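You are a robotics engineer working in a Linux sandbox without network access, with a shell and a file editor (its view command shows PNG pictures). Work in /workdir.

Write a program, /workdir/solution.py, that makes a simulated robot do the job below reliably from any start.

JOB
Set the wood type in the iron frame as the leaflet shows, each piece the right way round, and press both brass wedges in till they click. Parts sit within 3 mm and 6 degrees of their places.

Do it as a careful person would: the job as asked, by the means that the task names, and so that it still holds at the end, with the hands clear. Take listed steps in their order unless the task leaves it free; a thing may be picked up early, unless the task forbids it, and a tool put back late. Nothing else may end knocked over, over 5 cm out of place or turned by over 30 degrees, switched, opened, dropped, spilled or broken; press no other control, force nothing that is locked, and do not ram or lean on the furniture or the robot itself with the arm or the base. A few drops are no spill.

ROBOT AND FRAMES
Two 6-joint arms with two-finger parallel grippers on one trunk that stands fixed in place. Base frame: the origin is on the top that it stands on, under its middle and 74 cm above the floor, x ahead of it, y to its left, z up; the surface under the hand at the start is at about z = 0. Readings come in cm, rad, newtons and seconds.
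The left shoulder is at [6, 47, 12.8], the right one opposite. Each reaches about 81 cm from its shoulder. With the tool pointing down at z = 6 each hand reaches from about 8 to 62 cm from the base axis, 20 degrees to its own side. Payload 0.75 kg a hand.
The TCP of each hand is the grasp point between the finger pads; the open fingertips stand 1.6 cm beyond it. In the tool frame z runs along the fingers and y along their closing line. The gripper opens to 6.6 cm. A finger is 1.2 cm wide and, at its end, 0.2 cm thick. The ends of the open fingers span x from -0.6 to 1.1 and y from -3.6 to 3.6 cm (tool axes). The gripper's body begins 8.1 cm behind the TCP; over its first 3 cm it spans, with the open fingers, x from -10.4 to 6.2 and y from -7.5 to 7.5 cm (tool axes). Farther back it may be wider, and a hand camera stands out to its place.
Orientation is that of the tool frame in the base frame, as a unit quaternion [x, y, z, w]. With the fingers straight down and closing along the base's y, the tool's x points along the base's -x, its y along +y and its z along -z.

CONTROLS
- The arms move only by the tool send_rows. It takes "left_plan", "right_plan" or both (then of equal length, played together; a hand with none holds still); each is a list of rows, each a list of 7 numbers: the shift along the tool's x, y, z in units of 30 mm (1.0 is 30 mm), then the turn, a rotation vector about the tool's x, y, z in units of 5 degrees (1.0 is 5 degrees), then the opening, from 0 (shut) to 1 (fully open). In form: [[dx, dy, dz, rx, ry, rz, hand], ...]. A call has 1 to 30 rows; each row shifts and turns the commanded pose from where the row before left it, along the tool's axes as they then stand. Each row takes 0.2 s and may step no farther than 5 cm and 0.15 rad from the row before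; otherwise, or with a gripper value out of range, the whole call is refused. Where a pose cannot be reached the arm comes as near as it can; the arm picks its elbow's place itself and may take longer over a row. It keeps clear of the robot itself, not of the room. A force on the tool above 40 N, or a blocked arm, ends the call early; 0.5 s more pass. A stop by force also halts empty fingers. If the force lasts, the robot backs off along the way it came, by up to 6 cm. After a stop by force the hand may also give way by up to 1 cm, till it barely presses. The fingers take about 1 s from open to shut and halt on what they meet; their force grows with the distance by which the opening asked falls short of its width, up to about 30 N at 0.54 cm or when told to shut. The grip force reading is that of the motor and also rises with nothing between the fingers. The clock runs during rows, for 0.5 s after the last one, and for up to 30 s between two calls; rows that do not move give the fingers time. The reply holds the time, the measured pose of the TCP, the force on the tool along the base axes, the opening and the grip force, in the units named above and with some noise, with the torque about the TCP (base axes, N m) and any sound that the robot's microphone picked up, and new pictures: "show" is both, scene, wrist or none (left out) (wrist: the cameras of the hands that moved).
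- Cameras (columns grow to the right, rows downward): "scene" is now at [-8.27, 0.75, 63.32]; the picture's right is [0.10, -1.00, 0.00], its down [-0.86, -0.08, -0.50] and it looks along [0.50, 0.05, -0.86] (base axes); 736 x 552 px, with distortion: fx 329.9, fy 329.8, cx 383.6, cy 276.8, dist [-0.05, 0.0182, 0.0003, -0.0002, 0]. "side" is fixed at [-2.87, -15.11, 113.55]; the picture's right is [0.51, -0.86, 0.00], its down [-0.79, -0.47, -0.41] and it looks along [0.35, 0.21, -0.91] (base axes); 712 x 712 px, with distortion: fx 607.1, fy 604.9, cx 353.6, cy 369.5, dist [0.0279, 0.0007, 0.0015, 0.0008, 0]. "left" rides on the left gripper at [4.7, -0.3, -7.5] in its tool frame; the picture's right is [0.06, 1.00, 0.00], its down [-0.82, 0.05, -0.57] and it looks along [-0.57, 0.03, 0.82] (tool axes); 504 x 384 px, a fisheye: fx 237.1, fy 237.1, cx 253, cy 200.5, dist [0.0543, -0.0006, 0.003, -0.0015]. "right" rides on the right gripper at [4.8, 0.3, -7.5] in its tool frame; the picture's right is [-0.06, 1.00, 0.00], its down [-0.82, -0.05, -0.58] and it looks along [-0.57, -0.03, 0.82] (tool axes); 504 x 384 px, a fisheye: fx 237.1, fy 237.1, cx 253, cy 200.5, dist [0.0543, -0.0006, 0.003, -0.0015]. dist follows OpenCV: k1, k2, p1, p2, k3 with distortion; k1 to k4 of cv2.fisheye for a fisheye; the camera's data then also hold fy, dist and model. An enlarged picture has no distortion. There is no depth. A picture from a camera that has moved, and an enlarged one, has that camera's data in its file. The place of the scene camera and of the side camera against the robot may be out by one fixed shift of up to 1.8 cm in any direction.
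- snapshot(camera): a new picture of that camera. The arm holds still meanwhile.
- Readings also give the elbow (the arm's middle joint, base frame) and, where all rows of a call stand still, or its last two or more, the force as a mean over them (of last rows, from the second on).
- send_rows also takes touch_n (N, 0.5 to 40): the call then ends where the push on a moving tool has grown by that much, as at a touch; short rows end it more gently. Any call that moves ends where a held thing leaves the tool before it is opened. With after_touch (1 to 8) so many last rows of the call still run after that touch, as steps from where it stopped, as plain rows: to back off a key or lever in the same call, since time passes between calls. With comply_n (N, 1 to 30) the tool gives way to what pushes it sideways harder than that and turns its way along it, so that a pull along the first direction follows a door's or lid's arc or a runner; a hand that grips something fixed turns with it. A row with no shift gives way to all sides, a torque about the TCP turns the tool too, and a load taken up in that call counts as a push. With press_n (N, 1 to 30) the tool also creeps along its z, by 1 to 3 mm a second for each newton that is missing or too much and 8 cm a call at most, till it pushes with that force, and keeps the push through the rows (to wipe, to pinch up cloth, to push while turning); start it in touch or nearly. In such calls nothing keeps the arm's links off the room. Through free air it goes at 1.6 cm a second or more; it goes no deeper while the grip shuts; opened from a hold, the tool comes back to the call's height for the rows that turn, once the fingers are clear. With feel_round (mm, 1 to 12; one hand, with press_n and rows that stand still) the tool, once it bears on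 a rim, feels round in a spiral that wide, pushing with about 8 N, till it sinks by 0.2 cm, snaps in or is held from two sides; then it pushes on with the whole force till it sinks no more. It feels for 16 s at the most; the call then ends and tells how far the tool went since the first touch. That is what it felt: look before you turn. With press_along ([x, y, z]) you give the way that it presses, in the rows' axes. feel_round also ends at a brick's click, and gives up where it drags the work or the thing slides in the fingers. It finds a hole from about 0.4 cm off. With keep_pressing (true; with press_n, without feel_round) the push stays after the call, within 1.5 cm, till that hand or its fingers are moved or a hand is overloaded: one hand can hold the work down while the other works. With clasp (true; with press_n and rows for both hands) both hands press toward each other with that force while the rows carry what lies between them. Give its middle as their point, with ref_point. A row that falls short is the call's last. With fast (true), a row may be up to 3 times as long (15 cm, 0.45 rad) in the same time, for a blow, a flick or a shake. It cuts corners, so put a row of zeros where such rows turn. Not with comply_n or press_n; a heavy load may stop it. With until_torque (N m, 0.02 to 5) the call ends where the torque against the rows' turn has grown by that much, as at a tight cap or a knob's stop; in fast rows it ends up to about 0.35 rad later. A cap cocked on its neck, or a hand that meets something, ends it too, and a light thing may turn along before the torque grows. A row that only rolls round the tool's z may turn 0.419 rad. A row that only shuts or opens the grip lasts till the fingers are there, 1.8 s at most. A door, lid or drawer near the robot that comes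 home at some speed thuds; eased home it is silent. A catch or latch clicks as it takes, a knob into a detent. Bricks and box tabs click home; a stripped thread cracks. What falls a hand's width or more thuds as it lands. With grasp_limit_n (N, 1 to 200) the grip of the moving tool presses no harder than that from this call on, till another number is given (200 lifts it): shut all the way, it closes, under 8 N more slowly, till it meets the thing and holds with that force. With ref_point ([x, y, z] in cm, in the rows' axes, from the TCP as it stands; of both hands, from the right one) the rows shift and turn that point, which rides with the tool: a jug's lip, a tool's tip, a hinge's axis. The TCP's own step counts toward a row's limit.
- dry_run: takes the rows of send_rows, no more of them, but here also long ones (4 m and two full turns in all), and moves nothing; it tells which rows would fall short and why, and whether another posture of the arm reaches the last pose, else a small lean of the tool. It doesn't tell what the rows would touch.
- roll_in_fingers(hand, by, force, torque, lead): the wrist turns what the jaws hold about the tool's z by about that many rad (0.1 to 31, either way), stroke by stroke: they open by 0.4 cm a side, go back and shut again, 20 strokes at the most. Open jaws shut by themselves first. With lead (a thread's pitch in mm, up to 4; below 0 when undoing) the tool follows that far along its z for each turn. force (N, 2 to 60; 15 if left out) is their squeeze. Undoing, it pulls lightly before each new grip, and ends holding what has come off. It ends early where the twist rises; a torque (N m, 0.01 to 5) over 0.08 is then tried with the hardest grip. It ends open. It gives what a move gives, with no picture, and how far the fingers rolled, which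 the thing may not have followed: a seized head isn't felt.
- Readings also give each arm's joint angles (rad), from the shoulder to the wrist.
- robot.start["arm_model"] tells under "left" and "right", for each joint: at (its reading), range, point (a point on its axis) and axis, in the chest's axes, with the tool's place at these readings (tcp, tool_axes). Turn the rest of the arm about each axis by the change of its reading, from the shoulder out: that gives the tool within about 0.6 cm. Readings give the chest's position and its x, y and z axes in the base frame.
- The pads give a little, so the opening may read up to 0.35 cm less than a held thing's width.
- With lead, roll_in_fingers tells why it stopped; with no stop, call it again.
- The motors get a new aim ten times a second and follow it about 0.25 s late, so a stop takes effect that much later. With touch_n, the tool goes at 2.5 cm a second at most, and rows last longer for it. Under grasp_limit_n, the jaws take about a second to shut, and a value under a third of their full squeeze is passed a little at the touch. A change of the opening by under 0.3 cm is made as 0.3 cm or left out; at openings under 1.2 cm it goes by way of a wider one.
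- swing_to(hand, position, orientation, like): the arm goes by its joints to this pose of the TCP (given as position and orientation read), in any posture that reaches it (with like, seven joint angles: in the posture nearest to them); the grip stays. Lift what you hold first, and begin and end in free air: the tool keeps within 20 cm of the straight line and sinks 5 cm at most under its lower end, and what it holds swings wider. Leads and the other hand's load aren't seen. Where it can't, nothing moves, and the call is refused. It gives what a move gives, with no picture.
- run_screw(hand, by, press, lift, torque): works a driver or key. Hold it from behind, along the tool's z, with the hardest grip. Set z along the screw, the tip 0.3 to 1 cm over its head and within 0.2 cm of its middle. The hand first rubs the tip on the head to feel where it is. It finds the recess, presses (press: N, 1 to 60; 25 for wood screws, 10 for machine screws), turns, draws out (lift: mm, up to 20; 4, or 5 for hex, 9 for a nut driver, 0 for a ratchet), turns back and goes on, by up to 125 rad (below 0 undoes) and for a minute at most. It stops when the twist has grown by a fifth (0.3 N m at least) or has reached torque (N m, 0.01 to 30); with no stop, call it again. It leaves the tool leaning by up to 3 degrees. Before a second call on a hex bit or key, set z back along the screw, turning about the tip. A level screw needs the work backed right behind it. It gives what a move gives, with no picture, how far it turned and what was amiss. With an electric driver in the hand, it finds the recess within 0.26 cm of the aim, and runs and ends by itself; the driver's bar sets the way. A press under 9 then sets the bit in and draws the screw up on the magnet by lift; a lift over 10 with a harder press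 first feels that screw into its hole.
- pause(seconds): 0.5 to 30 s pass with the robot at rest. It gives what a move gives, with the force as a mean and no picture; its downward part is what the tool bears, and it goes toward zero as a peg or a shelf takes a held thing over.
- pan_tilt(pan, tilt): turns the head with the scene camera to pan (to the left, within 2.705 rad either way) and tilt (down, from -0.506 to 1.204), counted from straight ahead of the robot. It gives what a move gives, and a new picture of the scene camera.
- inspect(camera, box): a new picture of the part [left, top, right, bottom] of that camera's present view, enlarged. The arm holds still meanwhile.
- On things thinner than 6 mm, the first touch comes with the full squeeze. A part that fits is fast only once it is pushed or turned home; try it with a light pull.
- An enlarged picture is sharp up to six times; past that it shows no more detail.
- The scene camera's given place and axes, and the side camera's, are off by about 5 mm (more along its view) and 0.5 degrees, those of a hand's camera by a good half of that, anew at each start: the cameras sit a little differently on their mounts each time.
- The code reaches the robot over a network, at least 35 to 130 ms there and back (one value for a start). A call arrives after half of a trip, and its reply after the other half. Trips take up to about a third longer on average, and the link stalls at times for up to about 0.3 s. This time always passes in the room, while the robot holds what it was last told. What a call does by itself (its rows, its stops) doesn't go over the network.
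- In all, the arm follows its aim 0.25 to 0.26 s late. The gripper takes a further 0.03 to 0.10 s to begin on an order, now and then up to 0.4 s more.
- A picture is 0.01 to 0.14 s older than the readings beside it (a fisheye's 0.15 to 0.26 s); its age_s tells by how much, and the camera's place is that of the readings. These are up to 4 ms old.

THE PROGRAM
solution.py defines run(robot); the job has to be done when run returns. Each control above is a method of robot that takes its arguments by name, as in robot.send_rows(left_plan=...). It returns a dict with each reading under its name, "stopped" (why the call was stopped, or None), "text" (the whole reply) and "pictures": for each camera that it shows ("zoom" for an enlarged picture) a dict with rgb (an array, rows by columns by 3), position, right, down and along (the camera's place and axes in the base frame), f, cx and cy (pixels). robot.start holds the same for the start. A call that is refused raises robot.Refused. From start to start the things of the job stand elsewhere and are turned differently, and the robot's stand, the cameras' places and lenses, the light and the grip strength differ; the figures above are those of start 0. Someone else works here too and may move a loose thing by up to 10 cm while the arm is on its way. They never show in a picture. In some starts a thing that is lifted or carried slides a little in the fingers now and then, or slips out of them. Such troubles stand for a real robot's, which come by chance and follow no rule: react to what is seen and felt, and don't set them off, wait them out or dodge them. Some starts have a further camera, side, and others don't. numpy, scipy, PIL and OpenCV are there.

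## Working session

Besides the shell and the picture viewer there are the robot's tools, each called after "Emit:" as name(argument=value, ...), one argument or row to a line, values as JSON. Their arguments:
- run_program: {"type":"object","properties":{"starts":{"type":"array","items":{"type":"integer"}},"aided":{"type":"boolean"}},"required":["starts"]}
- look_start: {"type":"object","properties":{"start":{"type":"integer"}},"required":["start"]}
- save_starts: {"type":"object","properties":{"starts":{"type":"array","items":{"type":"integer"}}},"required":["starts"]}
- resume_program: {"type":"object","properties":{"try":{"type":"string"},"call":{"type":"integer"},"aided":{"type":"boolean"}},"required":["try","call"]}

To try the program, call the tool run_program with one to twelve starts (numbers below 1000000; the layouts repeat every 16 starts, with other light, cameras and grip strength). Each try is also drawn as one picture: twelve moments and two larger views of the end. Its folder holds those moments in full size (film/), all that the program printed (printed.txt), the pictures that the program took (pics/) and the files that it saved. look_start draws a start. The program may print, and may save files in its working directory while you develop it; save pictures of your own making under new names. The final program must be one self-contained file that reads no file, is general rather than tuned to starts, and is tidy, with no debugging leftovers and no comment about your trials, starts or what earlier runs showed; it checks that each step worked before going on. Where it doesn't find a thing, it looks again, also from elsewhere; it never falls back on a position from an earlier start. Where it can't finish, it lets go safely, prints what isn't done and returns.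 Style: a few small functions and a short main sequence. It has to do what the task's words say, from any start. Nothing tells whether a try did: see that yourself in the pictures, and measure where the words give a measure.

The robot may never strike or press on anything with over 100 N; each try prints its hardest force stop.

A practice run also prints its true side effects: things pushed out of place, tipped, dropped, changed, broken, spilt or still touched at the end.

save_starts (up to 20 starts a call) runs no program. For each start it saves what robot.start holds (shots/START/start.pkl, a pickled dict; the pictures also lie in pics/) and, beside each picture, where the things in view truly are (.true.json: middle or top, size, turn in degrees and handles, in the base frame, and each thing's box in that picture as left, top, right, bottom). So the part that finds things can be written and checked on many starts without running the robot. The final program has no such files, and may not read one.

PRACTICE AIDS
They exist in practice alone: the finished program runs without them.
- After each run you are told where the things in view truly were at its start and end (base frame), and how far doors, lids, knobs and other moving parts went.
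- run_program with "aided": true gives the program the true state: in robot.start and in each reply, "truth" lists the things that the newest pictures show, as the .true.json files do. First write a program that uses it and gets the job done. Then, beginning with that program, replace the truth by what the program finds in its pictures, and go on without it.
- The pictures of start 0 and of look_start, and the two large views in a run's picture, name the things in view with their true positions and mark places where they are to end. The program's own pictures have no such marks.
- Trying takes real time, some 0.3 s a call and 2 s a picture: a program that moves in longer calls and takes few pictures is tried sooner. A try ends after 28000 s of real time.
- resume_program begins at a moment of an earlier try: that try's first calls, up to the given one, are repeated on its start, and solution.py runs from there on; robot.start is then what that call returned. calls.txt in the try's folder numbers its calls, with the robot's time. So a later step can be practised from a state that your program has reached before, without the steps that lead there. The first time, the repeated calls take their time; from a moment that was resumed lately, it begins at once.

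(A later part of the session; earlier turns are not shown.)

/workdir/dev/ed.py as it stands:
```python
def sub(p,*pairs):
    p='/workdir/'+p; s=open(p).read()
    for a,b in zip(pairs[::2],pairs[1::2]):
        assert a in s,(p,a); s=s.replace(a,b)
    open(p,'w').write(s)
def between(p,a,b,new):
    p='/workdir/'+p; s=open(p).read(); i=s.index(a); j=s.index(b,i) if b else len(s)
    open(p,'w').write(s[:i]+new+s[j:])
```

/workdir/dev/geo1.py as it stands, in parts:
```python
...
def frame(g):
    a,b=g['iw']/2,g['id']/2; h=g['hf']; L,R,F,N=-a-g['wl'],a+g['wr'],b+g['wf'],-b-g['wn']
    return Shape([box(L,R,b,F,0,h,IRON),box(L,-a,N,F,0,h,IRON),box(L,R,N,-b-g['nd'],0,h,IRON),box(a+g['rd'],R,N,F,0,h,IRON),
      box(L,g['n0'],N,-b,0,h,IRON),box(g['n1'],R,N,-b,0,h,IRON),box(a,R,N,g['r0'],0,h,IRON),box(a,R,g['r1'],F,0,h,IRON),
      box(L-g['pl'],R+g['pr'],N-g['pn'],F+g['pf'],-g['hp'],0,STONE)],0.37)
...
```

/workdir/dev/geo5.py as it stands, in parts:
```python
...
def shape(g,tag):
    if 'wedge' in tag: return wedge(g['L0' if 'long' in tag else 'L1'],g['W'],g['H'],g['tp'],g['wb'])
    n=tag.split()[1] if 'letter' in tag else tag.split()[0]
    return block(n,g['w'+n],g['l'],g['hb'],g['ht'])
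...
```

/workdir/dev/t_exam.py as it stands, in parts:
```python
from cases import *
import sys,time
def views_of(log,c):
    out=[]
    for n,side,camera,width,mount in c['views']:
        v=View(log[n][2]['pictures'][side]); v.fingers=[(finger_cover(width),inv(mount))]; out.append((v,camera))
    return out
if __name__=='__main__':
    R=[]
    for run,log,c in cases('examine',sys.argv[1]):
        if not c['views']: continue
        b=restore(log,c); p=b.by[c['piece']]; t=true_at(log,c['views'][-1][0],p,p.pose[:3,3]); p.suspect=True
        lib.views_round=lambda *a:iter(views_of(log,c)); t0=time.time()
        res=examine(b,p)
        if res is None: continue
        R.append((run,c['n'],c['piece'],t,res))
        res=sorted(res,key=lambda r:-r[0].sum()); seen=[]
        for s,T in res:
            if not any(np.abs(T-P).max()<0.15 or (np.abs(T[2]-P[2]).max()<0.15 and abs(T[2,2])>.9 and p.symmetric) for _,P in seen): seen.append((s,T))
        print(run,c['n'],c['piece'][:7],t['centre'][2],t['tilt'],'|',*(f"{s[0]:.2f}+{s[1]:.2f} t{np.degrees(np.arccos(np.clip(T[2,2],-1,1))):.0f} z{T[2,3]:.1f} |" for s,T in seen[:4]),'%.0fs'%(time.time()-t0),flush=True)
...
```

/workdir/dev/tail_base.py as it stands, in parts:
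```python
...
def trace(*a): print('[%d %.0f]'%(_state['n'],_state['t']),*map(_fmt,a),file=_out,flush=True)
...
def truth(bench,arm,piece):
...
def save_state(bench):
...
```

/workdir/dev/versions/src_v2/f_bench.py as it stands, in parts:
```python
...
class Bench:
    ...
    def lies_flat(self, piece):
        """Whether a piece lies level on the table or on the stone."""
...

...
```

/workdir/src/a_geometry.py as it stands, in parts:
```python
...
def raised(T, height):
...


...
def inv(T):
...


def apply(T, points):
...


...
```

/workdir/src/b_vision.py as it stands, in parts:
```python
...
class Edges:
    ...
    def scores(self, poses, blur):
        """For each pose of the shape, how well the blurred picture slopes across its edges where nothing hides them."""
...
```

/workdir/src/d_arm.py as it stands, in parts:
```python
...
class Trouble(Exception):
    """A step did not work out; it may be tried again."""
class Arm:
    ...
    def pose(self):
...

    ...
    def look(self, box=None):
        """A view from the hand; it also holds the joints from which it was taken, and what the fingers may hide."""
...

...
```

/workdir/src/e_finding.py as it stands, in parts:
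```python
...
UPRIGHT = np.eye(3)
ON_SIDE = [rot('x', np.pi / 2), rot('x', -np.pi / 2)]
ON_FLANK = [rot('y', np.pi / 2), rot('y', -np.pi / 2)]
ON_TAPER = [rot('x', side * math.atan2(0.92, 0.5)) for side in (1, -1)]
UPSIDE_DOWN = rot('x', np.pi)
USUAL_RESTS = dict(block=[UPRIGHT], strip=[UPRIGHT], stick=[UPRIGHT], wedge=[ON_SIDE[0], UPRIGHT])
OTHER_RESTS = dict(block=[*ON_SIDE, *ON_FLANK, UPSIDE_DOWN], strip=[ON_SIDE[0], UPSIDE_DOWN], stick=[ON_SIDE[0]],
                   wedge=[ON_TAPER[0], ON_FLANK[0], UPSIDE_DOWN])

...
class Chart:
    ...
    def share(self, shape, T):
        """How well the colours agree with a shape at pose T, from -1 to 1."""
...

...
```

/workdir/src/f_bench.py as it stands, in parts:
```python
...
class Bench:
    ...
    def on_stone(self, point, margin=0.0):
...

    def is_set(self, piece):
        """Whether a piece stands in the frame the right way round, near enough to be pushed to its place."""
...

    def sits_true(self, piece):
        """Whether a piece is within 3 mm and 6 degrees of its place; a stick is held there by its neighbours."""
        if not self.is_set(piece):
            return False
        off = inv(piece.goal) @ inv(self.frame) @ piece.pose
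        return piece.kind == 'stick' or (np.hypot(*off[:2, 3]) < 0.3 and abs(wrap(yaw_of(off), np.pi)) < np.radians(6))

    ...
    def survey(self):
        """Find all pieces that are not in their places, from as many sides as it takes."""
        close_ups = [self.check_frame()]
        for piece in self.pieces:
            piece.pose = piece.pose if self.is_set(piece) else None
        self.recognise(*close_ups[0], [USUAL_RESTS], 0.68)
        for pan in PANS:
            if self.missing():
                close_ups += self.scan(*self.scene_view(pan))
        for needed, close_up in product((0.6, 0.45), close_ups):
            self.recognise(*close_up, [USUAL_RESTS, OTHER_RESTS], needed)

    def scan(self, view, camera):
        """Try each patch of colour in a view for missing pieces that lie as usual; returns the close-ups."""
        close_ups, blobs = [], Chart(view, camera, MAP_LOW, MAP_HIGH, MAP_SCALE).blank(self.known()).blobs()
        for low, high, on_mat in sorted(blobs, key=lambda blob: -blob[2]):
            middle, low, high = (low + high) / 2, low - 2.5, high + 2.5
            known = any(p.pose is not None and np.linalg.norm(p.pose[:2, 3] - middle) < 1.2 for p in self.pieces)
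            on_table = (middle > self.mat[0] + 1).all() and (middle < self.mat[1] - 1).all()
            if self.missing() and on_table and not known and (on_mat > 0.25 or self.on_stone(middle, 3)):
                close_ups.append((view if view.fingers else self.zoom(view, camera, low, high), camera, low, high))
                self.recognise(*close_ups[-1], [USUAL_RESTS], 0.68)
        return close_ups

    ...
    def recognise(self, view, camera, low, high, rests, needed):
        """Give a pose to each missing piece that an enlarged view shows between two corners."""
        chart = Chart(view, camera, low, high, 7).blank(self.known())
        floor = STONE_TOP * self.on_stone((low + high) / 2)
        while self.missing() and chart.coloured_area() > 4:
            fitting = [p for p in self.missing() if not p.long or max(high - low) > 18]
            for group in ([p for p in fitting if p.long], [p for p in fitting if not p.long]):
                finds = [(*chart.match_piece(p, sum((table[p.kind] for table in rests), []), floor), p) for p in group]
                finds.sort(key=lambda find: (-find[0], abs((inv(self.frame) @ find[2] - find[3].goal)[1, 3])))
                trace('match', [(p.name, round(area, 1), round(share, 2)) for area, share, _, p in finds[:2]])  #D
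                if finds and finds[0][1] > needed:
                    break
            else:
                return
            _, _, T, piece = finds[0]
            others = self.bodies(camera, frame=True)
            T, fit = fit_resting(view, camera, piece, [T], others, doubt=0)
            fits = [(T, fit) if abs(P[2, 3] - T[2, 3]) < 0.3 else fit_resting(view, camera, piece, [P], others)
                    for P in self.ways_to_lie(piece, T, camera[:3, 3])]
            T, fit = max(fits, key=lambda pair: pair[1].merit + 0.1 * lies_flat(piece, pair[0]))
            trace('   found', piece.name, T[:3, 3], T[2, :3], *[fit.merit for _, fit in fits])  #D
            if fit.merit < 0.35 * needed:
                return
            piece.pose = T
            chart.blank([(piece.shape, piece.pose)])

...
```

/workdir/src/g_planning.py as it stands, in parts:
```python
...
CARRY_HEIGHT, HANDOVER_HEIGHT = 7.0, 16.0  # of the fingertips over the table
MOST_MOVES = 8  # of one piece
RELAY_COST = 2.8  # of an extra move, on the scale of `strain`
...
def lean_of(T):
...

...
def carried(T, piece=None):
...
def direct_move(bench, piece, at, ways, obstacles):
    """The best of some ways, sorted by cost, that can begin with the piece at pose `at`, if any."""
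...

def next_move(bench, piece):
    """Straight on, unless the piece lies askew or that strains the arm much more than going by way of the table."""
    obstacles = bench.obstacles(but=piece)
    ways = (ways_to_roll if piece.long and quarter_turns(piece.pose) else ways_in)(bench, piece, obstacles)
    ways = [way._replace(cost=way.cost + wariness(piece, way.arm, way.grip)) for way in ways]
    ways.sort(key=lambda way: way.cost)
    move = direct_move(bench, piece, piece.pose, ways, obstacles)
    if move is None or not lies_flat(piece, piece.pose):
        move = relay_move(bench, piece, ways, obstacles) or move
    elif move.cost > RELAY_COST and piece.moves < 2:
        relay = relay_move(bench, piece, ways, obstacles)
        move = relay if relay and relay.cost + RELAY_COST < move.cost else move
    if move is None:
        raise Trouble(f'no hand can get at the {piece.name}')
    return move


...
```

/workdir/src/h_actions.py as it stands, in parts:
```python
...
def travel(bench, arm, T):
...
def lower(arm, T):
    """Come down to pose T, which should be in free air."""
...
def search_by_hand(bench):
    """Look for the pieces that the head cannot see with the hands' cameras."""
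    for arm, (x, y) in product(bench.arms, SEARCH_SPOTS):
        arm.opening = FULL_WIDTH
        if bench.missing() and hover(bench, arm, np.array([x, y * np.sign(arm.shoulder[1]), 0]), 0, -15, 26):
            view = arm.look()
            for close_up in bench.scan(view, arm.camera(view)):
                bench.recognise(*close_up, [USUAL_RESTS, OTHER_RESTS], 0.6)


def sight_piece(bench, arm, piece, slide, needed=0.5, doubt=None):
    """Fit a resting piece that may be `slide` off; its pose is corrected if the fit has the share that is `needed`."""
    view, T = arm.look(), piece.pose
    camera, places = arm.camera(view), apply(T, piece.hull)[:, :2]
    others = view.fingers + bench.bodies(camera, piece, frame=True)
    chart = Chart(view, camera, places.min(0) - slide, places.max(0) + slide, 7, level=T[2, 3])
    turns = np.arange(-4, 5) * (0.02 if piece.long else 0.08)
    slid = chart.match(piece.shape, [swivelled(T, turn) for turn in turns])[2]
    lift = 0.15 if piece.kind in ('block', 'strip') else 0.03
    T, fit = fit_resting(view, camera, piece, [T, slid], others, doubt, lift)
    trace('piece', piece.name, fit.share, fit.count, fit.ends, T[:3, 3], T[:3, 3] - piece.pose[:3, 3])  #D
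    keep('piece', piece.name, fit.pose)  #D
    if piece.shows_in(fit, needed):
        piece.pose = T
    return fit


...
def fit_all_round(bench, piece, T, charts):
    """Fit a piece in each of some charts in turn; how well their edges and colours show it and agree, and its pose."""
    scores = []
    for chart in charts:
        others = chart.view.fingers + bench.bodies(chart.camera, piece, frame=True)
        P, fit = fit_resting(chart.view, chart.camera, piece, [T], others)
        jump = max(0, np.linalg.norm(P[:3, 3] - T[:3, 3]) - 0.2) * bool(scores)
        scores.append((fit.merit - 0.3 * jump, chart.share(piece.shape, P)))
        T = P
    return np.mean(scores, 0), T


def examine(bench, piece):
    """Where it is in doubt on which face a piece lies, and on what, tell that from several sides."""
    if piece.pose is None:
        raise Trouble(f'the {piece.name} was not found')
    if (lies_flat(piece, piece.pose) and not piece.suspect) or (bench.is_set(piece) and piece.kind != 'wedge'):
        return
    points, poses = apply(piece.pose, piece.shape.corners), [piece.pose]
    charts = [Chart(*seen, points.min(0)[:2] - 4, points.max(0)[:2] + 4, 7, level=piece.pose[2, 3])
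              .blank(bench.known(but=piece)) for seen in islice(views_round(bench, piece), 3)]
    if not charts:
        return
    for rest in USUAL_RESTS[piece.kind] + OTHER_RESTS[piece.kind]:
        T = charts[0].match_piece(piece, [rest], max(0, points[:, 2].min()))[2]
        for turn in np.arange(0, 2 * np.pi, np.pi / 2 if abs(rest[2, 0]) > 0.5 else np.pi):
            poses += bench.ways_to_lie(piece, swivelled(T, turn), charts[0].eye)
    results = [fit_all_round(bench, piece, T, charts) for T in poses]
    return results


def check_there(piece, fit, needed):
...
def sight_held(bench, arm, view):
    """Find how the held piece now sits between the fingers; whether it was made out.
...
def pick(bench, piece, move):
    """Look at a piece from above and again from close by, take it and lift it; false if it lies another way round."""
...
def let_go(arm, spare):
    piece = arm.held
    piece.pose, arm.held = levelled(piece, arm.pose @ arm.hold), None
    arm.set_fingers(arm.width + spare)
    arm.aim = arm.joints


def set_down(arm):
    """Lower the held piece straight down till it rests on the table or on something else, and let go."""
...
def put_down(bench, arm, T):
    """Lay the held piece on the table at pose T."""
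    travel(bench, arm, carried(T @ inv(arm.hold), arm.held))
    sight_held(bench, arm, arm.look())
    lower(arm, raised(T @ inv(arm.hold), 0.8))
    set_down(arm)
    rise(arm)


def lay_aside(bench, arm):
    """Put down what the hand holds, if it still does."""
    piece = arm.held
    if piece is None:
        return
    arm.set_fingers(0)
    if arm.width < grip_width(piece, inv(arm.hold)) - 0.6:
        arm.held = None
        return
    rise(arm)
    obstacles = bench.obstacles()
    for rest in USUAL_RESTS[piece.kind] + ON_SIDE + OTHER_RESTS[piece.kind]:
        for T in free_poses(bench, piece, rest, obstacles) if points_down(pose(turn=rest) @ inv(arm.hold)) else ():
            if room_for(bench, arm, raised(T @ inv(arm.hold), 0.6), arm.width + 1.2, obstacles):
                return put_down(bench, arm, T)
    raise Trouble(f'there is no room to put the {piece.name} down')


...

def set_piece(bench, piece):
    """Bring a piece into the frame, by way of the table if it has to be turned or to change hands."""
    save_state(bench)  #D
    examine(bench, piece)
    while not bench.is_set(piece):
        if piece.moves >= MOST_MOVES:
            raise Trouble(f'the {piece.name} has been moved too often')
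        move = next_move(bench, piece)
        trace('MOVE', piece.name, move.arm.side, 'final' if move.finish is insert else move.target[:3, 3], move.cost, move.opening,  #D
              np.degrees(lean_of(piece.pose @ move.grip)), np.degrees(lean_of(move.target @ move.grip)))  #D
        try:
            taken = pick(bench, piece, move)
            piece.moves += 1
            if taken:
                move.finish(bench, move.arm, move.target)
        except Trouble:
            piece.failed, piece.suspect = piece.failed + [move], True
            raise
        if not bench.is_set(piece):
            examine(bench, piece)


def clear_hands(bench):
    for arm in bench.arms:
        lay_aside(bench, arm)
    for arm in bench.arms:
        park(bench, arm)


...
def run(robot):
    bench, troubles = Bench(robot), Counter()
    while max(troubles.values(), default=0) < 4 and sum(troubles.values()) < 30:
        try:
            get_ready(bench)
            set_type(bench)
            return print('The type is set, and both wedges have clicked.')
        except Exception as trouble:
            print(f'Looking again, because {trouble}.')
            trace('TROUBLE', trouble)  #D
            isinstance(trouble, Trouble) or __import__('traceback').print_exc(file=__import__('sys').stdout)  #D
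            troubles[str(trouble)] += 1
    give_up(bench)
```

```bash
cd /workdir/dev && export OMP_NUM_THREADS=1; timeout 570 python t_exam.py '032_*,033_start7' | cut -c5- | cut -c1-120
```

```text
start1 137 long we 0.9 61 | 0.68+0.84 t61 z0.9 | 0.51+0.83 t61 z0.9 | 0.43+0.81 t180 z1.1 | 0.42+0.79 t0 z1.1 | 5s
start1 199 short w 1.7 90 | 0.67+0.84 t90 z1.7 | 0.45+0.78 t90 z1.7 | 0.37+0.78 t90 z1.7 | 0.38+0.57 t90 z1.7 | 5s
start1 231 short w 1.1 0 | 0.65+0.65 t0 z1.1 | 0.40+0.59 t90 z0.9 | 0.32+0.65 t180 z1.1 | 0.33+0.56 t61 z0.9 | 6s
start1 281 long we 0.9 61 | 0.67+0.87 t61 z0.9 | 0.51+0.86 t61 z0.9 | 0.45+0.88 t180 z1.1 | 0.42+0.79 t90 z0.9 | 6s
start1 337 short w 0.9 61 | 0.70+0.86 t61 z0.9 | 0.55+0.84 t61 z0.9 | 0.39+0.82 t180 z1.1 | 0.41+0.80 t90 z0.9 | 6s
start1 392 long we 0.9 61 | 0.75+0.87 t61 z0.9 | 0.53+0.86 t61 z0.9 | 0.43+0.87 t180 z1.1 | 0.40+0.80 t90 z0.9 | 6s
start1 446 short w 0.9 90 | 0.70+0.74 t90 z0.9 | 0.43+0.74 t61 z0.9 | 0.39+0.75 t180 z1.1 | 0.44+0.69 t90 z0.9 | 6s
start1 501 long we 0.9 61 | 0.67+0.87 t61 z0.9 | 0.50+0.86 t61 z0.9 | 0.40+0.86 t180 z1.1 | 0.40+0.81 t0 z1.1 | 6s
start1 563 short w 0.9 90 | 0.64+0.75 t90 z0.9 | 0.40+0.77 t90 z0.9 | 0.41+0.76 t61 z0.9 | 0.39+0.77 t61 z0.9 | 6s
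start1 597 short w 0.9 90 | 0.66+0.72 t90 z0.9 | 0.46+0.73 t61 z0.9 | 0.44+0.74 t180 z1.1 | 0.39+0.74 t61 z0.9 | 6s
start10 159 long we 0.9 90 | 0.77+0.93 t90 z0.9 | 0.51+0.90 t0 z1.1 | 0.46+0.91 t90 z0.9 | 0.42+0.92 t61 z0.9 | 7s
start10 195 short w 0.9 90 | 0.75+0.90 t90 z0.9 | 0.44+0.88 t90 z0.9 | 0.44+0.87 t61 z0.9 | 0.41+0.88 t61 z0.9 | 5s
start10 224 short w 0.9 90 | 0.65+0.92 t90 z0.9 | 0.64+0.91 t90 z1.2 | 0.47+0.91 t61 z0.9 | 0.45+0.90 t90 z0.9 | 6s
start10 274 long we 1.1 0 | 0.69+0.92 t0 z1.1 | 0.31+0.89 t61 z0.9 | 0.28+0.91 t180 z1.1 | 0.31+0.88 t61 z0.9 | 7s
start10 306 short w 0.9 90 | 0.67+0.93 t90 z0.9 | 0.45+0.90 t61 z0.9 | 0.42+0.91 t61 z0.9 | 0.42+0.89 t90 z0.9 | 6s
start10 342 short w 0.9 90 | 0.72+0.93 t90 z0.9 | 0.44+0.91 t90 z0.9 | 0.46+0.89 t0 z1.1 | 0.40+0.93 t61 z0.9 | 6s
start10 398 long we 0.9 61 | 0.69+0.94 t61 z0.9 | 0.57+0.89 t30 z1.2 | 0.48+0.83 t90 z0.9 | 0.43+0.87 t0 z1.1 | 6s
start10 436 short w 1.7 90 | 0.71+0.94 t90 z1.7 | 0.43+0.82 t90 z1.7 | 0.38+0.85 t90 z1.7 | 0.34+0.78 t90 z1.7 | 5s
start10 473 short w 1.7 90 | 0.70+0.93 t90 z1.7 | 0.41+0.85 t90 z1.7 | 0.39+0.79 t90 z1.7 | 0.37+0.77 t90 z1.7 | 5s
start10 506 short w 1.1 0 | 0.69+0.93 t0 z1.1 | 0.40+0.93 t180 z1.1 | 0.43+0.83 t61 z0.9 | 0.36+0.85 t61 z0.9 | 5s
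start10 561 long we 1.1 180 | 0.75+0.93 t180 z1.1 | 0.54+0.85 t0 z1.1 | 0.51+0.77 t61 z0.9 | 0.47+0.74 t61 z0.9 | 5s
start10 620 short w 0.9 90 | 0.78+0.76 t90 z0.9 | 0.42+0.75 t61 z0.9 | 0.41+0.73 t90 z0.9 | 0.42+0.70 t0 z1.1 | 4s
start5 136 long we 0.9 90 | 0.70+0.90 t90 z0.9 | 0.70+0.90 t90 z0.9 | 0.47+0.88 t90 z0.9 | 0.42+0.90 t61 z0.9 | 5s
start5 165 short w 0.9 90 | 0.68+0.85 t90 z0.9 | 0.48+0.81 t90 z0.9 | 0.45+0.84 t180 z1.1 | 0.44+0.83 t0 z1.1 | 4s
start5 196 short w 0.9 90 | 0.66+0.90 t90 z0.9 | 0.65+0.87 t90 z1.2 | 0.48+0.89 t61 z0.9 | 0.46+0.89 t61 z0.9 | 5s
start5 266 long we 0.9 90 | 0.67+0.84 t90 z0.9 | 0.53+0.82 t0 z1.1 | 0.43+0.84 t61 z0.9 | 0.43+0.83 t61 z0.9 | 5s
start5 292 short w 0.9 61 | 0.69+0.91 t61 z0.9 | 0.47+0.91 t61 z0.9 | 0.50+0.85 t90 z0.9 | 0.39+0.91 t180 z1.1 | 5s
start5 342 long we 0.9 61 | 0.62+0.85 t61 z0.9 | 0.45+0.84 t61 z0.9 | 0.35+0.86 t180 z1.1 | 0.32+0.83 t0 z1.1 | 5s
start5 374 short w 1.1 180 | 0.57+0.76 t180 z1.1 | 0.45+0.66 t0 z1.1 | 0.43+0.60 t61 z0.9 | 0.39+0.62 t61 z0.9 | 5s
start5 411 short w 1.1 179 | 0.62+0.90 t180 z1.0 | 0.48+0.83 t0 z1.1 | 0.46+0.76 t61 z0.9 | 0.43+0.76 t61 z0.9 | 5s
start5 461 long we 1.1 180 | 0.61+0.73 t180 z1.1 | 0.44+0.64 t61 z0.9 | 0.38+0.60 t61 z0.9 | 0.41+0.51 t0 z1.1 | 5s
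start5 491 long we 1.1 180 | 0.71+0.89 t180 z1.1 | 0.66+0.88 t180 z1.2 | 0.53+0.80 t0 z1.1 | 0.50+0.73 t61 z0.9 | 6s
start5 531 short w 1.1 180 | 0.67+0.86 t180 z1.1 | 0.51+0.79 t0 z1.1 | 0.56+0.70 t90 z0.9 | 0.48+0.64 t99 z1.3 | 4s
start7 110 diamond 2.6 90 | 0.68+0.93 t90 z2.6 | 0.67+0.77 t90 z2.6 | 0.32+0.82 t180 z3.1 | 0.10+0.36 t0 z3.2 | 9s
start7 164 diamond 1.2 0 | 0.73+0.80 t0 z1.2 | 0.70+0.41 t180 z1.1 | 0.42+0.22 t90 z0.6 | 0.16+-0.66 t90 z0.6 | 7s
start7 238 far sti 0.7 0 | 0.91+0.51 t0 z0.7 | 0.50+0.57 t90 z1.1 | 0.50+0.57 t90 z1.1 | 2s
start7 294 near st 3.6 5 | 0.71+0.96 t6 z3.4 | 0.70+0.96 t6 z3.4 | 0.48+0.92 t87 z3.9 | 0.48+0.92 t93 z3.9 | 4s
start7 324 near st 3.6 5 | 0.74+0.96 t6 z3.4 | 0.74+0.96 t6 z3.4 | 0.50+0.93 t90 z3.8 | 0.47+0.93 t90 z3.9 | 4s
start7 351 near st 0.7 0 | 0.83+0.90 t0 z0.7 | 0.52+0.93 t90 z1.0 | 0.52+0.93 t90 z1.1 | 3s
start7 402 near st 1.1 90 | 0.80+0.83 t90 z1.0 | 0.80+0.83 t90 z1.0 | 0.57+0.60 t0 z0.7 | 3s
start7 456 near st 0.7 0 | 0.85+0.86 t0 z0.7 | 0.55+0.92 t90 z1.1 | 0.54+0.92 t90 z1.1 | 3s
```

```bash
cd /workdir/dev && python - <<'E'
from ed import *
sub('src/h_actions.py',
"""        scores.append((fit.merit - 0.3 * jump, chart.share(piece.shape, P)))
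        T = P
    return np.mean(scores, 0), T
""","""        scores.append(0.4 * (fit.merit - 0.3 * jump) + 0.6 * chart.share(piece.shape, P))
        T = P
    return np.mean(scores), T
""",
"""    return results

""","""    trace('examined', piece.name, len(charts), *(f'{s:.2f}{T[2, :].round(2)}' for s, T in sorted(results, key=lambda r: -r[0])[:5]))  #D
    score, T = max(results, key=lambda result: result[0] + 0.02 * lies_flat(piece, result[1]))
    if score < 0.3:
        raise Trouble(f'the {piece.name} is not where it was')
    piece.pose = fit_all_round(bench, piece, T, charts)[1]
    truth(bench, bench.arms[0], piece)  #D

""",
"""    travel(bench, arm, carried(T @ inv(arm.hold), arm.held))
    sight_held(bench, arm, arm.look())
    lower(arm, raised(T @ inv(arm.hold), 0.8))
    set_down(arm)
""","""    piece = arm.held
    travel(bench, arm, carried(T @ inv(arm.hold), piece))
    sight_held(bench, arm, arm.look())
    lower(arm, raised(T @ inv(arm.hold), 0.8))
    set_down(arm)
    piece.pose = raised(piece.pose, -apply(piece.pose, piece.shape.corners)[:, 2].min())
""")
between('src/h_actions.py','def set_piece','def clear_hands','''def move_piece(bench, piece, aside=False):
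    """Make the next move with a piece; one that fails is remembered."""
    if piece.moves >= MOST_MOVES:
        raise Trouble(f'the {piece.name} has been moved too often')
    move = next_move(bench, piece, aside)
    trace('MOVE', piece.name, move.arm.side, 'final' if move.finish is insert else move.target[:3, 3], move.cost, move.opening,  #D
          np.degrees(lean_of(piece.pose @ move.grip)), np.degrees(lean_of(move.target @ move.grip)))  #D
    try:
        taken = pick(bench, piece, move)
        piece.moves += 1
        if taken:
            move.finish(bench, move.arm, move.target)
    except Trouble:
        piece.failed, piece.suspect = piece.failed + [move], True
        raise


def set_piece(bench, piece):
    """Bring a piece into the frame, by way of the table if need be; what has fallen onto the frame is taken off."""
    save_state(bench)  #D
    examine(bench, piece)
    while not bench.is_set(piece):
        stray = next((p for p in bench.pieces if p is not piece and bench.is_astray(p)), None)
        if stray:
            examine(bench, stray)
        move_piece(bench, stray or piece, aside=bool(stray))
        if not (stray or bench.is_set(piece)):
            examine(bench, piece)


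''')
sub('src/g_planning.py',"MOST_MOVES = 8","MOST_MOVES = 12",
"def next_move(bench, piece):","def next_move(bench, piece, aside):",
'''"""Straight on, unless the piece lies askew or that strains the arm much more than going by way of the table."""''',
'''"""By way of the table if asked, if the piece lies askew, or if going straight on strains the arm much more."""''',
"    move = direct_move(bench, piece, piece.pose, ways, obstacles)\n    if move is None or","    move = None if aside else direct_move(bench, piece, piece.pose, ways, obstacles)\n    if move is None or")
sub('src/f_bench.py','''    def sits_true(self''','''    def is_astray(self, piece):
        """Whether a piece lies on the frame or its stone, but not in its place."""
        return piece.pose is not None and self.on_stone(piece.pose[:3, 3]) and not self.is_set(piece)

    def sits_true(self''',
"""            piece.pose = T
            chart.blank""","""            piece.pose, piece.suspect = T, piece.suspect or OTHER_RESTS in rests
            chart.blank""")
E
grep -n "OTHER_RESTS in rests" ../src/f_bench.py
```

```text
186:            piece.pose, piece.suspect = T, piece.suspect or OTHER_RESTS in rests
```

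```bash
cd /workdir/dev && python - <<'E'
from ed import *
between('src/h_actions.py','def set_piece','def clear_hands','''def clear_frame(bench, but):
    """Take to the table whatever else has fallen onto the frame."""
    for piece in bench.pieces:
        if piece is not but and bench.is_astray(piece):
            piece.suspect = True
            examine(bench, piece)
            if bench.is_astray(piece):
                move_piece(bench, piece, aside=True)


def set_piece(bench, piece):
    """Bring a piece into the frame, by way of the table if it has to be turned or to change hands."""
    save_state(bench)  #D
    examine(bench, piece)
    while not bench.is_set(piece):
        clear_frame(bench, but=piece)
        move_piece(bench, piece)
        if not bench.is_set(piece):
            examine(bench, piece)


''')
sub('src/h_actions.py',"bench.recognise(*close_up, [USUAL_RESTS, OTHER_RESTS], 0.6)","bench.recognise(*close_up, ALL_RESTS, 0.6)",
"for rest in USUAL_RESTS[piece.kind] + OTHER_RESTS[piece.kind]:","for rest in ALL_RESTS[piece.kind]:",
"ON_SIDE + OTHER_RESTS[piece.kind]","ON_SIDE + ALL_RESTS[piece.kind]")
sub('src/f_bench.py',"self.recognise(*close_ups[0], [USUAL_RESTS], 0.68)","self.recognise(*close_ups[0], USUAL_RESTS, 0.68)",
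"self.recognise(*close_up, [USUAL_RESTS, OTHER_RESTS], needed)","self.recognise(*close_up, ALL_RESTS, needed)",
"self.recognise(*close_ups[-1], [USUAL_RESTS], 0.68)","self.recognise(*close_ups[-1], USUAL_RESTS, 0.68)",
"sum((table[p.kind] for table in rests), [])","rests[p.kind]","OTHER_RESTS in rests","rests is ALL_RESTS")
sub('src/e_finding.py',"""OTHER_RESTS = dict(block=[*ON_SIDE, *ON_FLANK, UPSIDE_DOWN], strip=[ON_SIDE[0], UPSIDE_DOWN], stick=[ON_SIDE[0]],
                   wedge=[ON_TAPER[0], ON_FLANK[0], UPSIDE_DOWN])""",
"""ALL_RESTS = dict(block=[UPRIGHT, *ON_SIDE, *ON_FLANK, UPSIDE_DOWN], strip=[UPRIGHT, ON_SIDE[0], UPSIDE_DOWN],
                 stick=[UPRIGHT, ON_SIDE[0]], wedge=[ON_SIDE[0], UPRIGHT, ON_TAPER[0], ON_FLANK[0], UPSIDE_DOWN])""")
sub('src/h_actions.py',"""            troubles[str(trouble)] += 1""","""            troubles[str(trouble), sum(map(bench.is_set, bench.pieces))] += 1""")
E
grep -n OTHER_RESTS ../src/*.py; cd .. ; python dev/build.py p7; tail -30 solution.py | head -3
```

```text
built 2073 lines
    L=Log(robot); t0=time.process_time()
    try: _main(L)
    except Exception: traceback.print_exc(file=__import__('sys').stdout)
```

Emit:
run_program(
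  starts=[0,3,4,6,9,10,12,13],
  aided=true,
)

```text
start 0: the program ran to its end; ended at 1034 s after 461 calls; force stops 0; side effects: none; picture: runs/034_start0/film.png
truly, at the start (base frame, cm): star type block middle [16.2, 28.3, 1.2], turned -61.0 degrees; letter s type block middle [43.1, 44.9, 1.2], turned 151.0 degrees; letter k type block middle [15.9, 22.1, 1.2], turned 122.0 degrees; letter n type block middle [31.8, 52.8, 1.2], turned -43.0 degrees; letter a type block middle [26.3, 47.2, 1.2], turned 87.0 degrees; letter h type block middle [30.9, 26.8, 1.2], turned 162.0 degrees; letter t type block middle [42.9, 32.6, 1.2], turned 56.0 degrees; heart type block middle [18.0, 14.2, 1.2], turned -5.0 degrees; diamond border strip middle [25.1, -12.3, 1.2], turned -8.0 degrees; spacing stick middle [35.3, -32.7, 0.7], turned -157.0 degrees; spacing stick middle [35.8, -22.5, 0.7], turned -2.0 degrees; long brass wedge middle [31.8, -44.2, 0.9], turned -135.0 degrees; short brass wedge middle [44.9, -46.5, 0.9], turned -168.0 degrees; type layout card middle [64.9, 26.4, 10.7], turned -98.0 degrees; leaflet middle [63.8, -16.6, 13.3], turned -88.0 degrees
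truly, at the end (base frame, cm): star type block middle [16.2, 28.3, 1.2], turned -61.0 degrees; letter s type block middle [43.1, 44.9, 1.2], turned 151.0 degrees; letter k type block middle [15.9, 22.1, 1.2], turned 122.0 degrees; letter n type block middle [31.8, 52.8, 1.2], turned -43.0 degrees; letter a type block middle [26.3, 47.2, 1.2], turned 87.0 degrees; letter h type block middle [30.9, 26.8, 1.2], turned 162.0 degrees; letter t type block middle [42.9, 32.6, 1.2], turned 56.0 degrees; heart type block middle [18.0, 14.2, 1.2], turned -5.0 degrees; diamond border strip middle [40.0, 5.0, 3.2], turned 90.0 degrees; spacing stick middle [31.8, -10.6, 3.4], turned 120.0 degrees; spacing stick middle [38.3, 5.0, 2.7], turned -90.0 degrees; long brass wedge middle [31.8, -44.2, 0.9], turned -135.0 degrees; short brass wedge middle [44.9, -46.5, 0.9], turned -168.0 degrees
Looking again, because DROPPED diamond strip.
Looking again, because DROPPED far stick.
Looking again, because the near stick was not found.
Looking again, because the near stick was not found.
Looking again, because the near stick was not found.
Looking again, because the near stick was not found.
Not done: the near stick is not in its place.
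Not done: the star block is not in its place.
Not done: the S block is not in its place.
Not done: the K block is not in its place.
Not done: the N block is not in its place.
Not done: the A block is not in its place.
Not done: the H block is not in its place.
Not done: the T block is not in its place.
Not done: the heart block is not in its place.
Not done: the long wedge is not in its place.
Not done: the short wedge is not in its place.

start 3: the program ran to its end; ended at 1409 s after 561 calls; force stops 0; side effects: none; picture: runs/034_start3/film.png
truly, at the start (base frame, cm): star type block middle [18.3, 33.9, 1.2], turned -60.0 degrees; letter s type block middle [37.1, 22.2, 1.2], turned 88.0 degrees; letter k type block middle [38.6, 33.8, 1.2], turned -112.0 degrees; letter n type block middle [25.9, 31.5, 1.2], turned 153.0 degrees; letter a type block middle [38.3, 14.6, 1.2], turned -6.0 degrees; letter h type block middle [32.2, 27.7, 1.2], turned -152.0 degrees; letter t type block middle [39.3, -4.3, 1.2], turned -25.0 degrees; heart type block middle [27.4, 20.2, 1.2], turned 8.0 degrees; diamond border strip middle [10.7, 1.0, 1.2], turned -91.0 degrees; spacing stick middle [5.8, -23.5, 0.7], turned -159.0 degrees; spacing stick middle [29.0, -52.0, 0.7], turned 21.0 degrees; long brass wedge middle [29.6, -40.8, 0.9], turned 40.0 degrees; short brass wedge middle [29.4, -27.7, 0.9], turned 124.0 degrees; type layout card middle [55.3, 19.9, 10.7], turned -100.0 degrees; leaflet middle [54.3, -24.2, 13.3], turned -93.0 degrees
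truly, at the end (base frame, cm): star type block middle [18.3, 33.9, 1.2], turned -60.0 degrees; letter s type block middle [37.1, 22.2, 1.2], turned 88.0 degrees; letter k type block middle [38.6, 33.8, 1.2], turned -112.0 degrees; letter n type block middle [25.9, 31.5, 1.2], turned 153.0 degrees; letter a type block middle [38.3, 14.6, 1.2], turned -6.0 degrees; letter h type block middle [32.2, 27.7, 1.2], turned -152.0 degrees; letter t type block middle [39.3, -4.3, 1.2], turned -25.0 degrees; heart type block middle [27.4, 20.2, 1.2], turned 8.0 degrees; diamond border strip middle [30.0, 0.0, 3.2], turned 90.0 degrees; spacing stick middle [5.9, -2.4, 0.7], turned -91.0 degrees; spacing stick middle [28.3, 0.0, 2.7], turned 90.0 degrees; long brass wedge middle [29.6, -40.8, 0.9], turned 40.0 degrees; short brass wedge middle [29.4, -27.7, 0.9], turned 124.0 degrees; leaflet middle [54.3, -24.2, 13.3], turned -93.0 degrees; ink pad middle [51.5, -56.0, 0.8], turned -82.0 degrees; type layout card middle [55.3, 19.9, 10.7], turned -100.0 degrees
Looking again, because the diamond strip is not where it was.
Looking again, because DROPPED diamond strip.
Looking again, because DROPPED far stick.
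Looking again, because no hand can get at the far stick.
Looking again, because no hand can get at the far stick.
Looking again, because DROPPED near stick.
Looking again, because no hand can get at the near stick.
Looking again, because no hand can get at the near stick.
Looking again, because no hand can get at the near stick.
Looking again, because no hand can get at the near stick.
Not done: the near stick is not in its place.
Not done: the star block is not in its place.
Not done: the S block is not in its place.
Not done: the K block is not in its place.
Not done: the N block is not in its place.
Not done: the A block is not in its place.
Not done: the H block is not in its place.
Not done: the T block is not in its place.
Not done: the heart block is not in its place.
Not done: the long wedge is not in its place.
Not done: the short wedge is not in its place.

start 4: the program ran to its end; ended at 1124 s after 474 calls; force stops 0; side effects: none; picture: runs/034_start4/film.png
truly, at the start (base frame, cm): star type block middle [20.7, 37.8, 1.2], turned 144.0 degrees; letter s type block middle [45.2, 23.6, 1.2], turned -132.0 degrees; letter k type block middle [26.6, 23.6, 1.2], turned -10.0 degrees; letter n type block middle [10.7, 21.5, 1.2], turned 168.0 degrees; letter a type block middle [39.3, 43.0, 1.2], turned -23.0 degrees; letter h type block middle [36.1, 23.8, 1.2], turned -9.0 degrees; letter t type block middle [12.3, 12.9, 1.2], turned -129.0 degrees; heart type block middle [30.4, 33.1, 1.2], turned -19.0 degrees; diamond border strip middle [24.2, -21.2, 1.2], turned 4.0 degrees; spacing stick middle [30.8, -25.9, 0.7], turned 2.0 degrees; spacing stick middle [14.7, -1.7, 0.7], turned 96.0 degrees; long brass wedge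 middle [27.8, -42.2, 0.9], turned -55.0 degrees; short brass wedge middle [37.6, -33.5, 0.9], turned 64.0 degrees; type layout card middle [60.4, 24.5, 10.7], turned -81.0 degrees; leaflet middle [57.4, -19.4, 13.3], turned -89.0 degrees
truly, at the end (base frame, cm): star type block middle [20.7, 37.8, 1.2], turned 144.0 degrees; letter s type block middle [45.2, 23.6, 1.2], turned -132.0 degrees; letter k type block middle [26.6, 23.6, 1.2], turned -10.0 degrees; letter n type block middle [10.7, 21.5, 1.2], turned 168.0 degrees; letter a type block middle [39.3, 43.0, 1.2], turned -23.0 degrees; letter h type block middle [36.1, 23.8, 1.2], turned -9.0 degrees; letter t type block middle [12.3, 12.9, 1.2], turned -129.0 degrees; heart type block middle [30.4, 33.1, 1.2], turned -19.0 degrees; diamond border strip middle [34.9, -0.1, 3.2], turned 90.0 degrees; spacing stick middle [33.2, 0.0, 2.7], turned -90.0 degrees; spacing stick middle [26.1, 0.0, 2.7], turned 90.0 degrees; long brass wedge middle [27.8, -42.2, 0.9], turned -55.0 degrees; short brass wedge middle [37.6, -33.5, 0.9], turned 64.0 degrees; leaflet middle [57.4, -19.4, 13.3], turned -89.0 degrees; type layout card middle [60.4, 24.5, 10.7], turned -81.0 degrees
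Looking again, because DROPPED diamond strip.
Looking again, because DROPPED far stick.
Looking again, because the far stick does not close up.
Looking again, because the far stick does not close up.
Looking again, because DROPPED near stick.
LONG PIECES SET

start 6: the program ran to its end; ended at 872 s after 377 calls; force stops 0; side effects: none; picture: runs/034_start6/film.png
truly, at the start (base frame, cm): star type block middle [22.8, 20.4, 1.2], turned 3.0 degrees; letter s type block middle [38.4, 39.7, 1.2], turned -99.0 degrees; letter k type block middle [31.9, 49.5, 1.2], turned -15.0 degrees; letter n type block middle [27.1, 35.9, 1.2], turned 74.0 degrees; letter a type block middle [47.8, 21.7, 1.2], turned 113.0 degrees; letter h type block middle [10.5, 3.6, 1.2], turned -81.0 degrees; letter t type block middle [29.4, 24.4, 1.2], turned -47.0 degrees; heart type block middle [43.2, 8.6, 1.2], turned 148.0 degrees; diamond border strip middle [27.4, -21.7, 1.2], turned 5.0 degrees; spacing stick middle [32.3, -27.0, 0.7], turned -5.0 degrees; spacing stick middle [34.0, -51.0, 0.7], turned -11.0 degrees; long brass wedge middle [23.1, -34.0, 0.9], turned 112.0 degrees; short brass wedge middle [34.6, -40.4, 0.9], turned -153.0 degrees; type layout card middle [62.2, 19.2, 10.7], turned -86.0 degrees; leaflet middle [58.6, -25.7, 13.3], turned -83.0 degrees
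truly, at the end (base frame, cm): star type block middle [22.8, 20.4, 1.2], turned 3.0 degrees; letter s type block middle [38.4, 39.7, 1.2], turned -99.0 degrees; letter k type block middle [31.9, 49.5, 1.2], turned -15.0 degrees; letter n type block middle [27.1, 35.9, 1.2], turned 74.0 degrees; letter a type block middle [47.8, 21.7, 1.2], turned 113.0 degrees; letter h type block middle [10.5, 3.6, 1.2], turned -81.0 degrees; letter t type block middle [29.4, 24.4, 1.2], turned -47.0 degrees; heart type block middle [43.2, 8.6, 1.2], turned 148.0 degrees; diamond border strip middle [35.0, 0.0, 3.2], turned -90.0 degrees; spacing stick middle [26.1, 0.0, 2.7], turned 90.0 degrees; spacing stick middle [33.3, 0.0, 2.7], turned 90.0 degrees; long brass wedge middle [23.1, -34.0, 0.9], turned 112.0 degrees; short brass wedge middle [34.6, -40.4, 0.9], turned -153.0 degrees; type layout card middle [62.2, 19.2, 10.7], turned -86.0 degrees; leaflet middle [58.6, -25.7, 13.3], turned -83.0 degrees
Looking again, because DROPPED diamond strip.
Looking again, because the far stick is not where it was.
Looking again, because DROPPED far stick.
Looking again, because DROPPED near stick.
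LONG PIECES SET

start 9: the program ran to its end; ended at 859 s after 373 calls; force stops 0; side effects: none; picture: runs/034_start9/film.png
truly, at the start (base frame, cm): star type block middle [46.3, 6.0, 1.2], turned 133.0 degrees; letter s type block middle [23.8, 6.8, 1.2], turned -91.0 degrees; letter k type block middle [47.2, 15.9, 1.2], turned -57.0 degrees; letter n type block middle [16.4, 31.7, 1.2], turned -45.0 degrees; letter a type block middle [33.6, 7.5, 1.2], turned -10.0 degrees; letter h type block middle [17.5, 0.9, 1.2], turned -30.0 degrees; letter t type block middle [21.7, 22.7, 1.2], turned -76.0 degrees; heart type block middle [33.8, 29.0, 1.2], turned 129.0 degrees; diamond border strip middle [39.5, -42.8, 1.2], turned -95.0 degrees; spacing stick middle [30.5, -63.3, 0.7], turned -2.0 degrees; spacing stick middle [18.4, -33.5, 0.7], turned -29.0 degrees; long brass wedge middle [46.0, -37.6, 0.9], turned 108.0 degrees; short brass wedge middle [44.8, -54.0, 0.9], turned -54.0 degrees; type layout card middle [65.7, 7.7, 10.7], turned -96.0 degrees; leaflet middle [61.2, -35.6, 13.3], turned -95.0 degrees
truly, at the end (base frame, cm): star type block middle [46.3, 6.0, 1.2], turned 133.0 degrees; letter s type block middle [23.8, 6.8, 1.2], turned -91.0 degrees; letter k type block middle [47.2, 15.9, 1.2], turned -57.0 degrees; letter n type block middle [16.4, 31.7, 1.2], turned -45.0 degrees; letter a type block middle [33.6, 7.5, 1.2], turned -10.0 degrees; letter h type block middle [17.5, 0.9, 1.2], turned -30.0 degrees; letter t type block middle [21.7, 22.7, 1.2], turned -76.0 degrees; heart type block middle [33.8, 29.0, 1.2], turned 129.0 degrees; diamond border strip middle [39.9, -15.0, 3.2], turned -90.0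 degrees; spacing stick middle [31.1, -15.1, 2.7], turned 90.0 degrees; spacing stick middle [38.3, -15.0, 2.7], turned -90.0 degrees; long brass wedge middle [46.0, -37.6, 0.9], turned 108.0 degrees; short brass wedge middle [44.8, -54.0, 0.9], turned -54.0 degrees; leaflet middle [61.2, -35.6, 13.3], turned -95.0 degrees; type layout card middle [65.7, 7.7, 10.7], turned -96.0 degrees
Looking again, because the diamond strip is not where it was.
Looking again, because DROPPED diamond strip.
Looking again, because DROPPED far stick.
Looking again, because DROPPED near stick.
LONG PIECES SET

start 10: the program ran to its end; ended at 925 s after 397 calls; force stops 0; side effects: none; picture: runs/034_start10/film.png
truly, at the start (base frame, cm): star type block middle [40.7, 50.3, 1.2], turned -178.0 degrees; letter s type block middle [25.0, 36.6, 1.2], turned -73.0 degrees; letter k type block middle [46.2, 25.1, 1.2], turned -132.0 degrees; letter n type block middle [30.8, 55.0, 1.2], turned -113.0 degrees; letter a type block middle [12.0, 32.2, 1.2], turned 89.0 degrees; letter h type block middle [14.0, 8.0, 1.2], turned 54.0 degrees; letter t type block middle [27.4, 28.4, 1.2], turned -122.0 degrees; heart type block middle [41.6, 36.5, 1.2], turned 33.0 degrees; diamond border strip middle [27.5, -13.1, 1.2], turned -6.0 degrees; spacing stick middle [38.9, -21.7, 0.7], turned 171.0 degrees; spacing stick middle [26.3, -30.3, 0.7], turned 11.0 degrees; long brass wedge middle [28.2, -38.9, 0.9], turned -132.0 degrees; short brass wedge middle [46.4, -38.0, 0.9], turned 108.0 degrees; type layout card middle [65.6, 30.0, 10.7], turned -93.0 degrees; leaflet middle [64.0, -14.2, 13.3], turned -93.0 degrees
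truly, at the end (base frame, cm): 
Looking again, because DROPPED diamond strip.
Looking again, because the diamond strip is not where it was.
Looking again, because DROPPED far stick.
Looking again, because DROPPED near stick.
LONG PIECES SET

start 12: the program ran to its end; ended at 1157 s after 474 calls; force stops 0; side effects: none; picture: runs/034_start12/film.png
truly, at the start (base frame, cm): star type block middle [27.9, 49.1, 1.2], turned 172.0 degrees; letter s type block middle [42.8, 14.3, 1.2], turned 163.0 degrees; letter k type block middle [44.1, -1.0, 1.2], turned -146.0 degrees; letter n type block middle [15.2, 27.1, 1.2], turned -4.0 degrees; letter a type block middle [36.1, 19.9, 1.2], turned -88.0 degrees; letter h type block middle [40.4, 37.2, 1.2], turned -163.0 degrees; letter t type block middle [18.1, 10.6, 1.2], turned -86.0 degrees; heart type block middle [24.5, 39.3, 1.2], turned -11.0 degrees; diamond border strip middle [30.6, -36.1, 1.2], turned 171.0 degrees; spacing stick middle [21.8, -24.8, 0.7], turned 0.0 degrees; spacing stick middle [23.7, -29.5, 0.7], turned 179.0 degrees; long brass wedge middle [24.1, -44.9, 0.9], turned 93.0 degrees; short brass wedge middle [30.9, -44.1, 0.9], turned 30.0 degrees; type layout card middle [57.0, 26.0, 10.7], turned -99.0 degrees; leaflet middle [60.4, -20.0, 13.3], turned -87.0 degrees
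truly, at the end (base frame, cm): star type block middle [27.9, 49.1, 1.2], turned 172.0 degrees; letter s type block middle [42.8, 14.3, 1.2], turned 163.0 degrees; letter k type block middle [44.1, -1.0, 1.2], turned -146.0 degrees; letter n type block middle [15.2, 27.1, 1.2], turned -4.0 degrees; letter a type block middle [36.1, 19.9, 1.2], turned -88.0 degrees; letter h type block middle [40.4, 37.2, 1.2], turned -163.0 degrees; letter t type block middle [18.1, 10.6, 1.2], turned -86.0 degrees; heart type block middle [24.5, 39.3, 1.2], turned -11.0 degrees; diamond border strip middle [35.0, 0.0, 3.2], turned 90.0 degrees; spacing stick middle [33.3, 0.0, 2.7], turned -90.0 degrees; spacing stick middle [26.1, -0.1, 2.7], turned 90.0 degrees; long brass wedge middle [24.1, -44.9, 0.9], turned 93.0 degrees; short brass wedge middle [30.9, -44.1, 0.9], turned 30.0 degrees; leaflet middle [60.4, -20.0, 13.3], turned -87.0 degrees; type layout card middle [57.0, 26.0, 10.7], turned -99.0 degrees
Looking again, because DROPPED diamond strip.
Looking again, because DROPPED far stick.
Looking again, because DROPPED near stick.
Looking again, because the left arm was stopped: stopped in row 10 (left hand): the held thing left the tool; the commanded pose is now the measured one.
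LONG PIECES SET

start 13: the program ran to its end; ended at 868 s after 346 calls; force stops 0; side effects: none; picture: runs/034_start13/film.png
truly, at the start (base frame, cm): star type block middle [18.0, 12.2, 1.2], turned 102.0 degrees; letter s type block middle [13.2, 30.3, 1.2], turned 135.0 degrees; letter k type block middle [43.8, -11.0, 1.2], turned -11.0 degrees; letter n type block middle [33.7, 18.9, 1.2], turned -18.0 degrees; letter a type block middle [40.2, 48.0, 1.2], turned 140.0 degrees; letter h type block middle [16.8, -9.2, 1.2], turned 154.0 degrees; letter t type block middle [23.3, 23.3, 1.2], turned 147.0 degrees; heart type block middle [43.4, -1.0, 1.2], turned 10.0 degrees; diamond border strip middle [34.8, -20.5, 1.2], turned 4.0 degrees; spacing stick middle [28.2, -27.4, 0.7], turned -14.0 degrees; spacing stick middle [35.2, -41.8, 0.7], turned -15.0 degrees; long brass wedge middle [10.9, -32.6, 0.9], turned -18.0 degrees; short brass wedge middle [31.4, -34.9, 0.9], turned 106.0 degrees; leaflet middle [58.3, -19.8, 13.3], turned -89.0 degrees; type layout card middle [57.5, 26.1, 10.7], turned -85.0 degrees
truly, at the end (base frame, cm): star type block middle [18.0, 12.2, 1.2], turned 102.0 degrees; letter s type block middle [13.2, 30.3, 1.2], turned 135.0 degrees; letter k type block middle [43.8, -11.0, 1.2], turned -11.0 degrees; letter n type block middle [33.7, 18.9, 1.2], turned -18.0 degrees; letter a type block middle [40.2, 48.0, 1.2], turned 140.0 degrees; letter h type block middle [16.7, -9.3, 1.2], turned 154.0 degrees; letter t type block middle [23.3, 23.3, 1.2], turned 147.0 degrees; heart type block middle [43.4, -1.0, 1.2], turned 10.0 degrees; diamond border strip middle [35.0, -0.1, 3.2],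 turned 90.0 degrees; spacing stick middle [26.1, 0.0, 2.7], turned 90.0 degrees; spacing stick middle [33.3, 0.0, 2.7], turned 90.0 degrees; long brass wedge middle [10.9, -32.6, 0.9], turned -18.0 degrees; short brass wedge middle [31.4, -34.9, 0.9], turned 106.0 degrees; leaflet middle [58.3, -19.8, 13.3], turned -89.0 degrees; type layout card middle [57.5, 26.1, 10.7], turned -85.0 degrees
Looking again, because DROPPED diamond strip.
Looking again, because DROPPED far stick.
Looking again, because DROPPED near stick.
LONG PIECES SET
```

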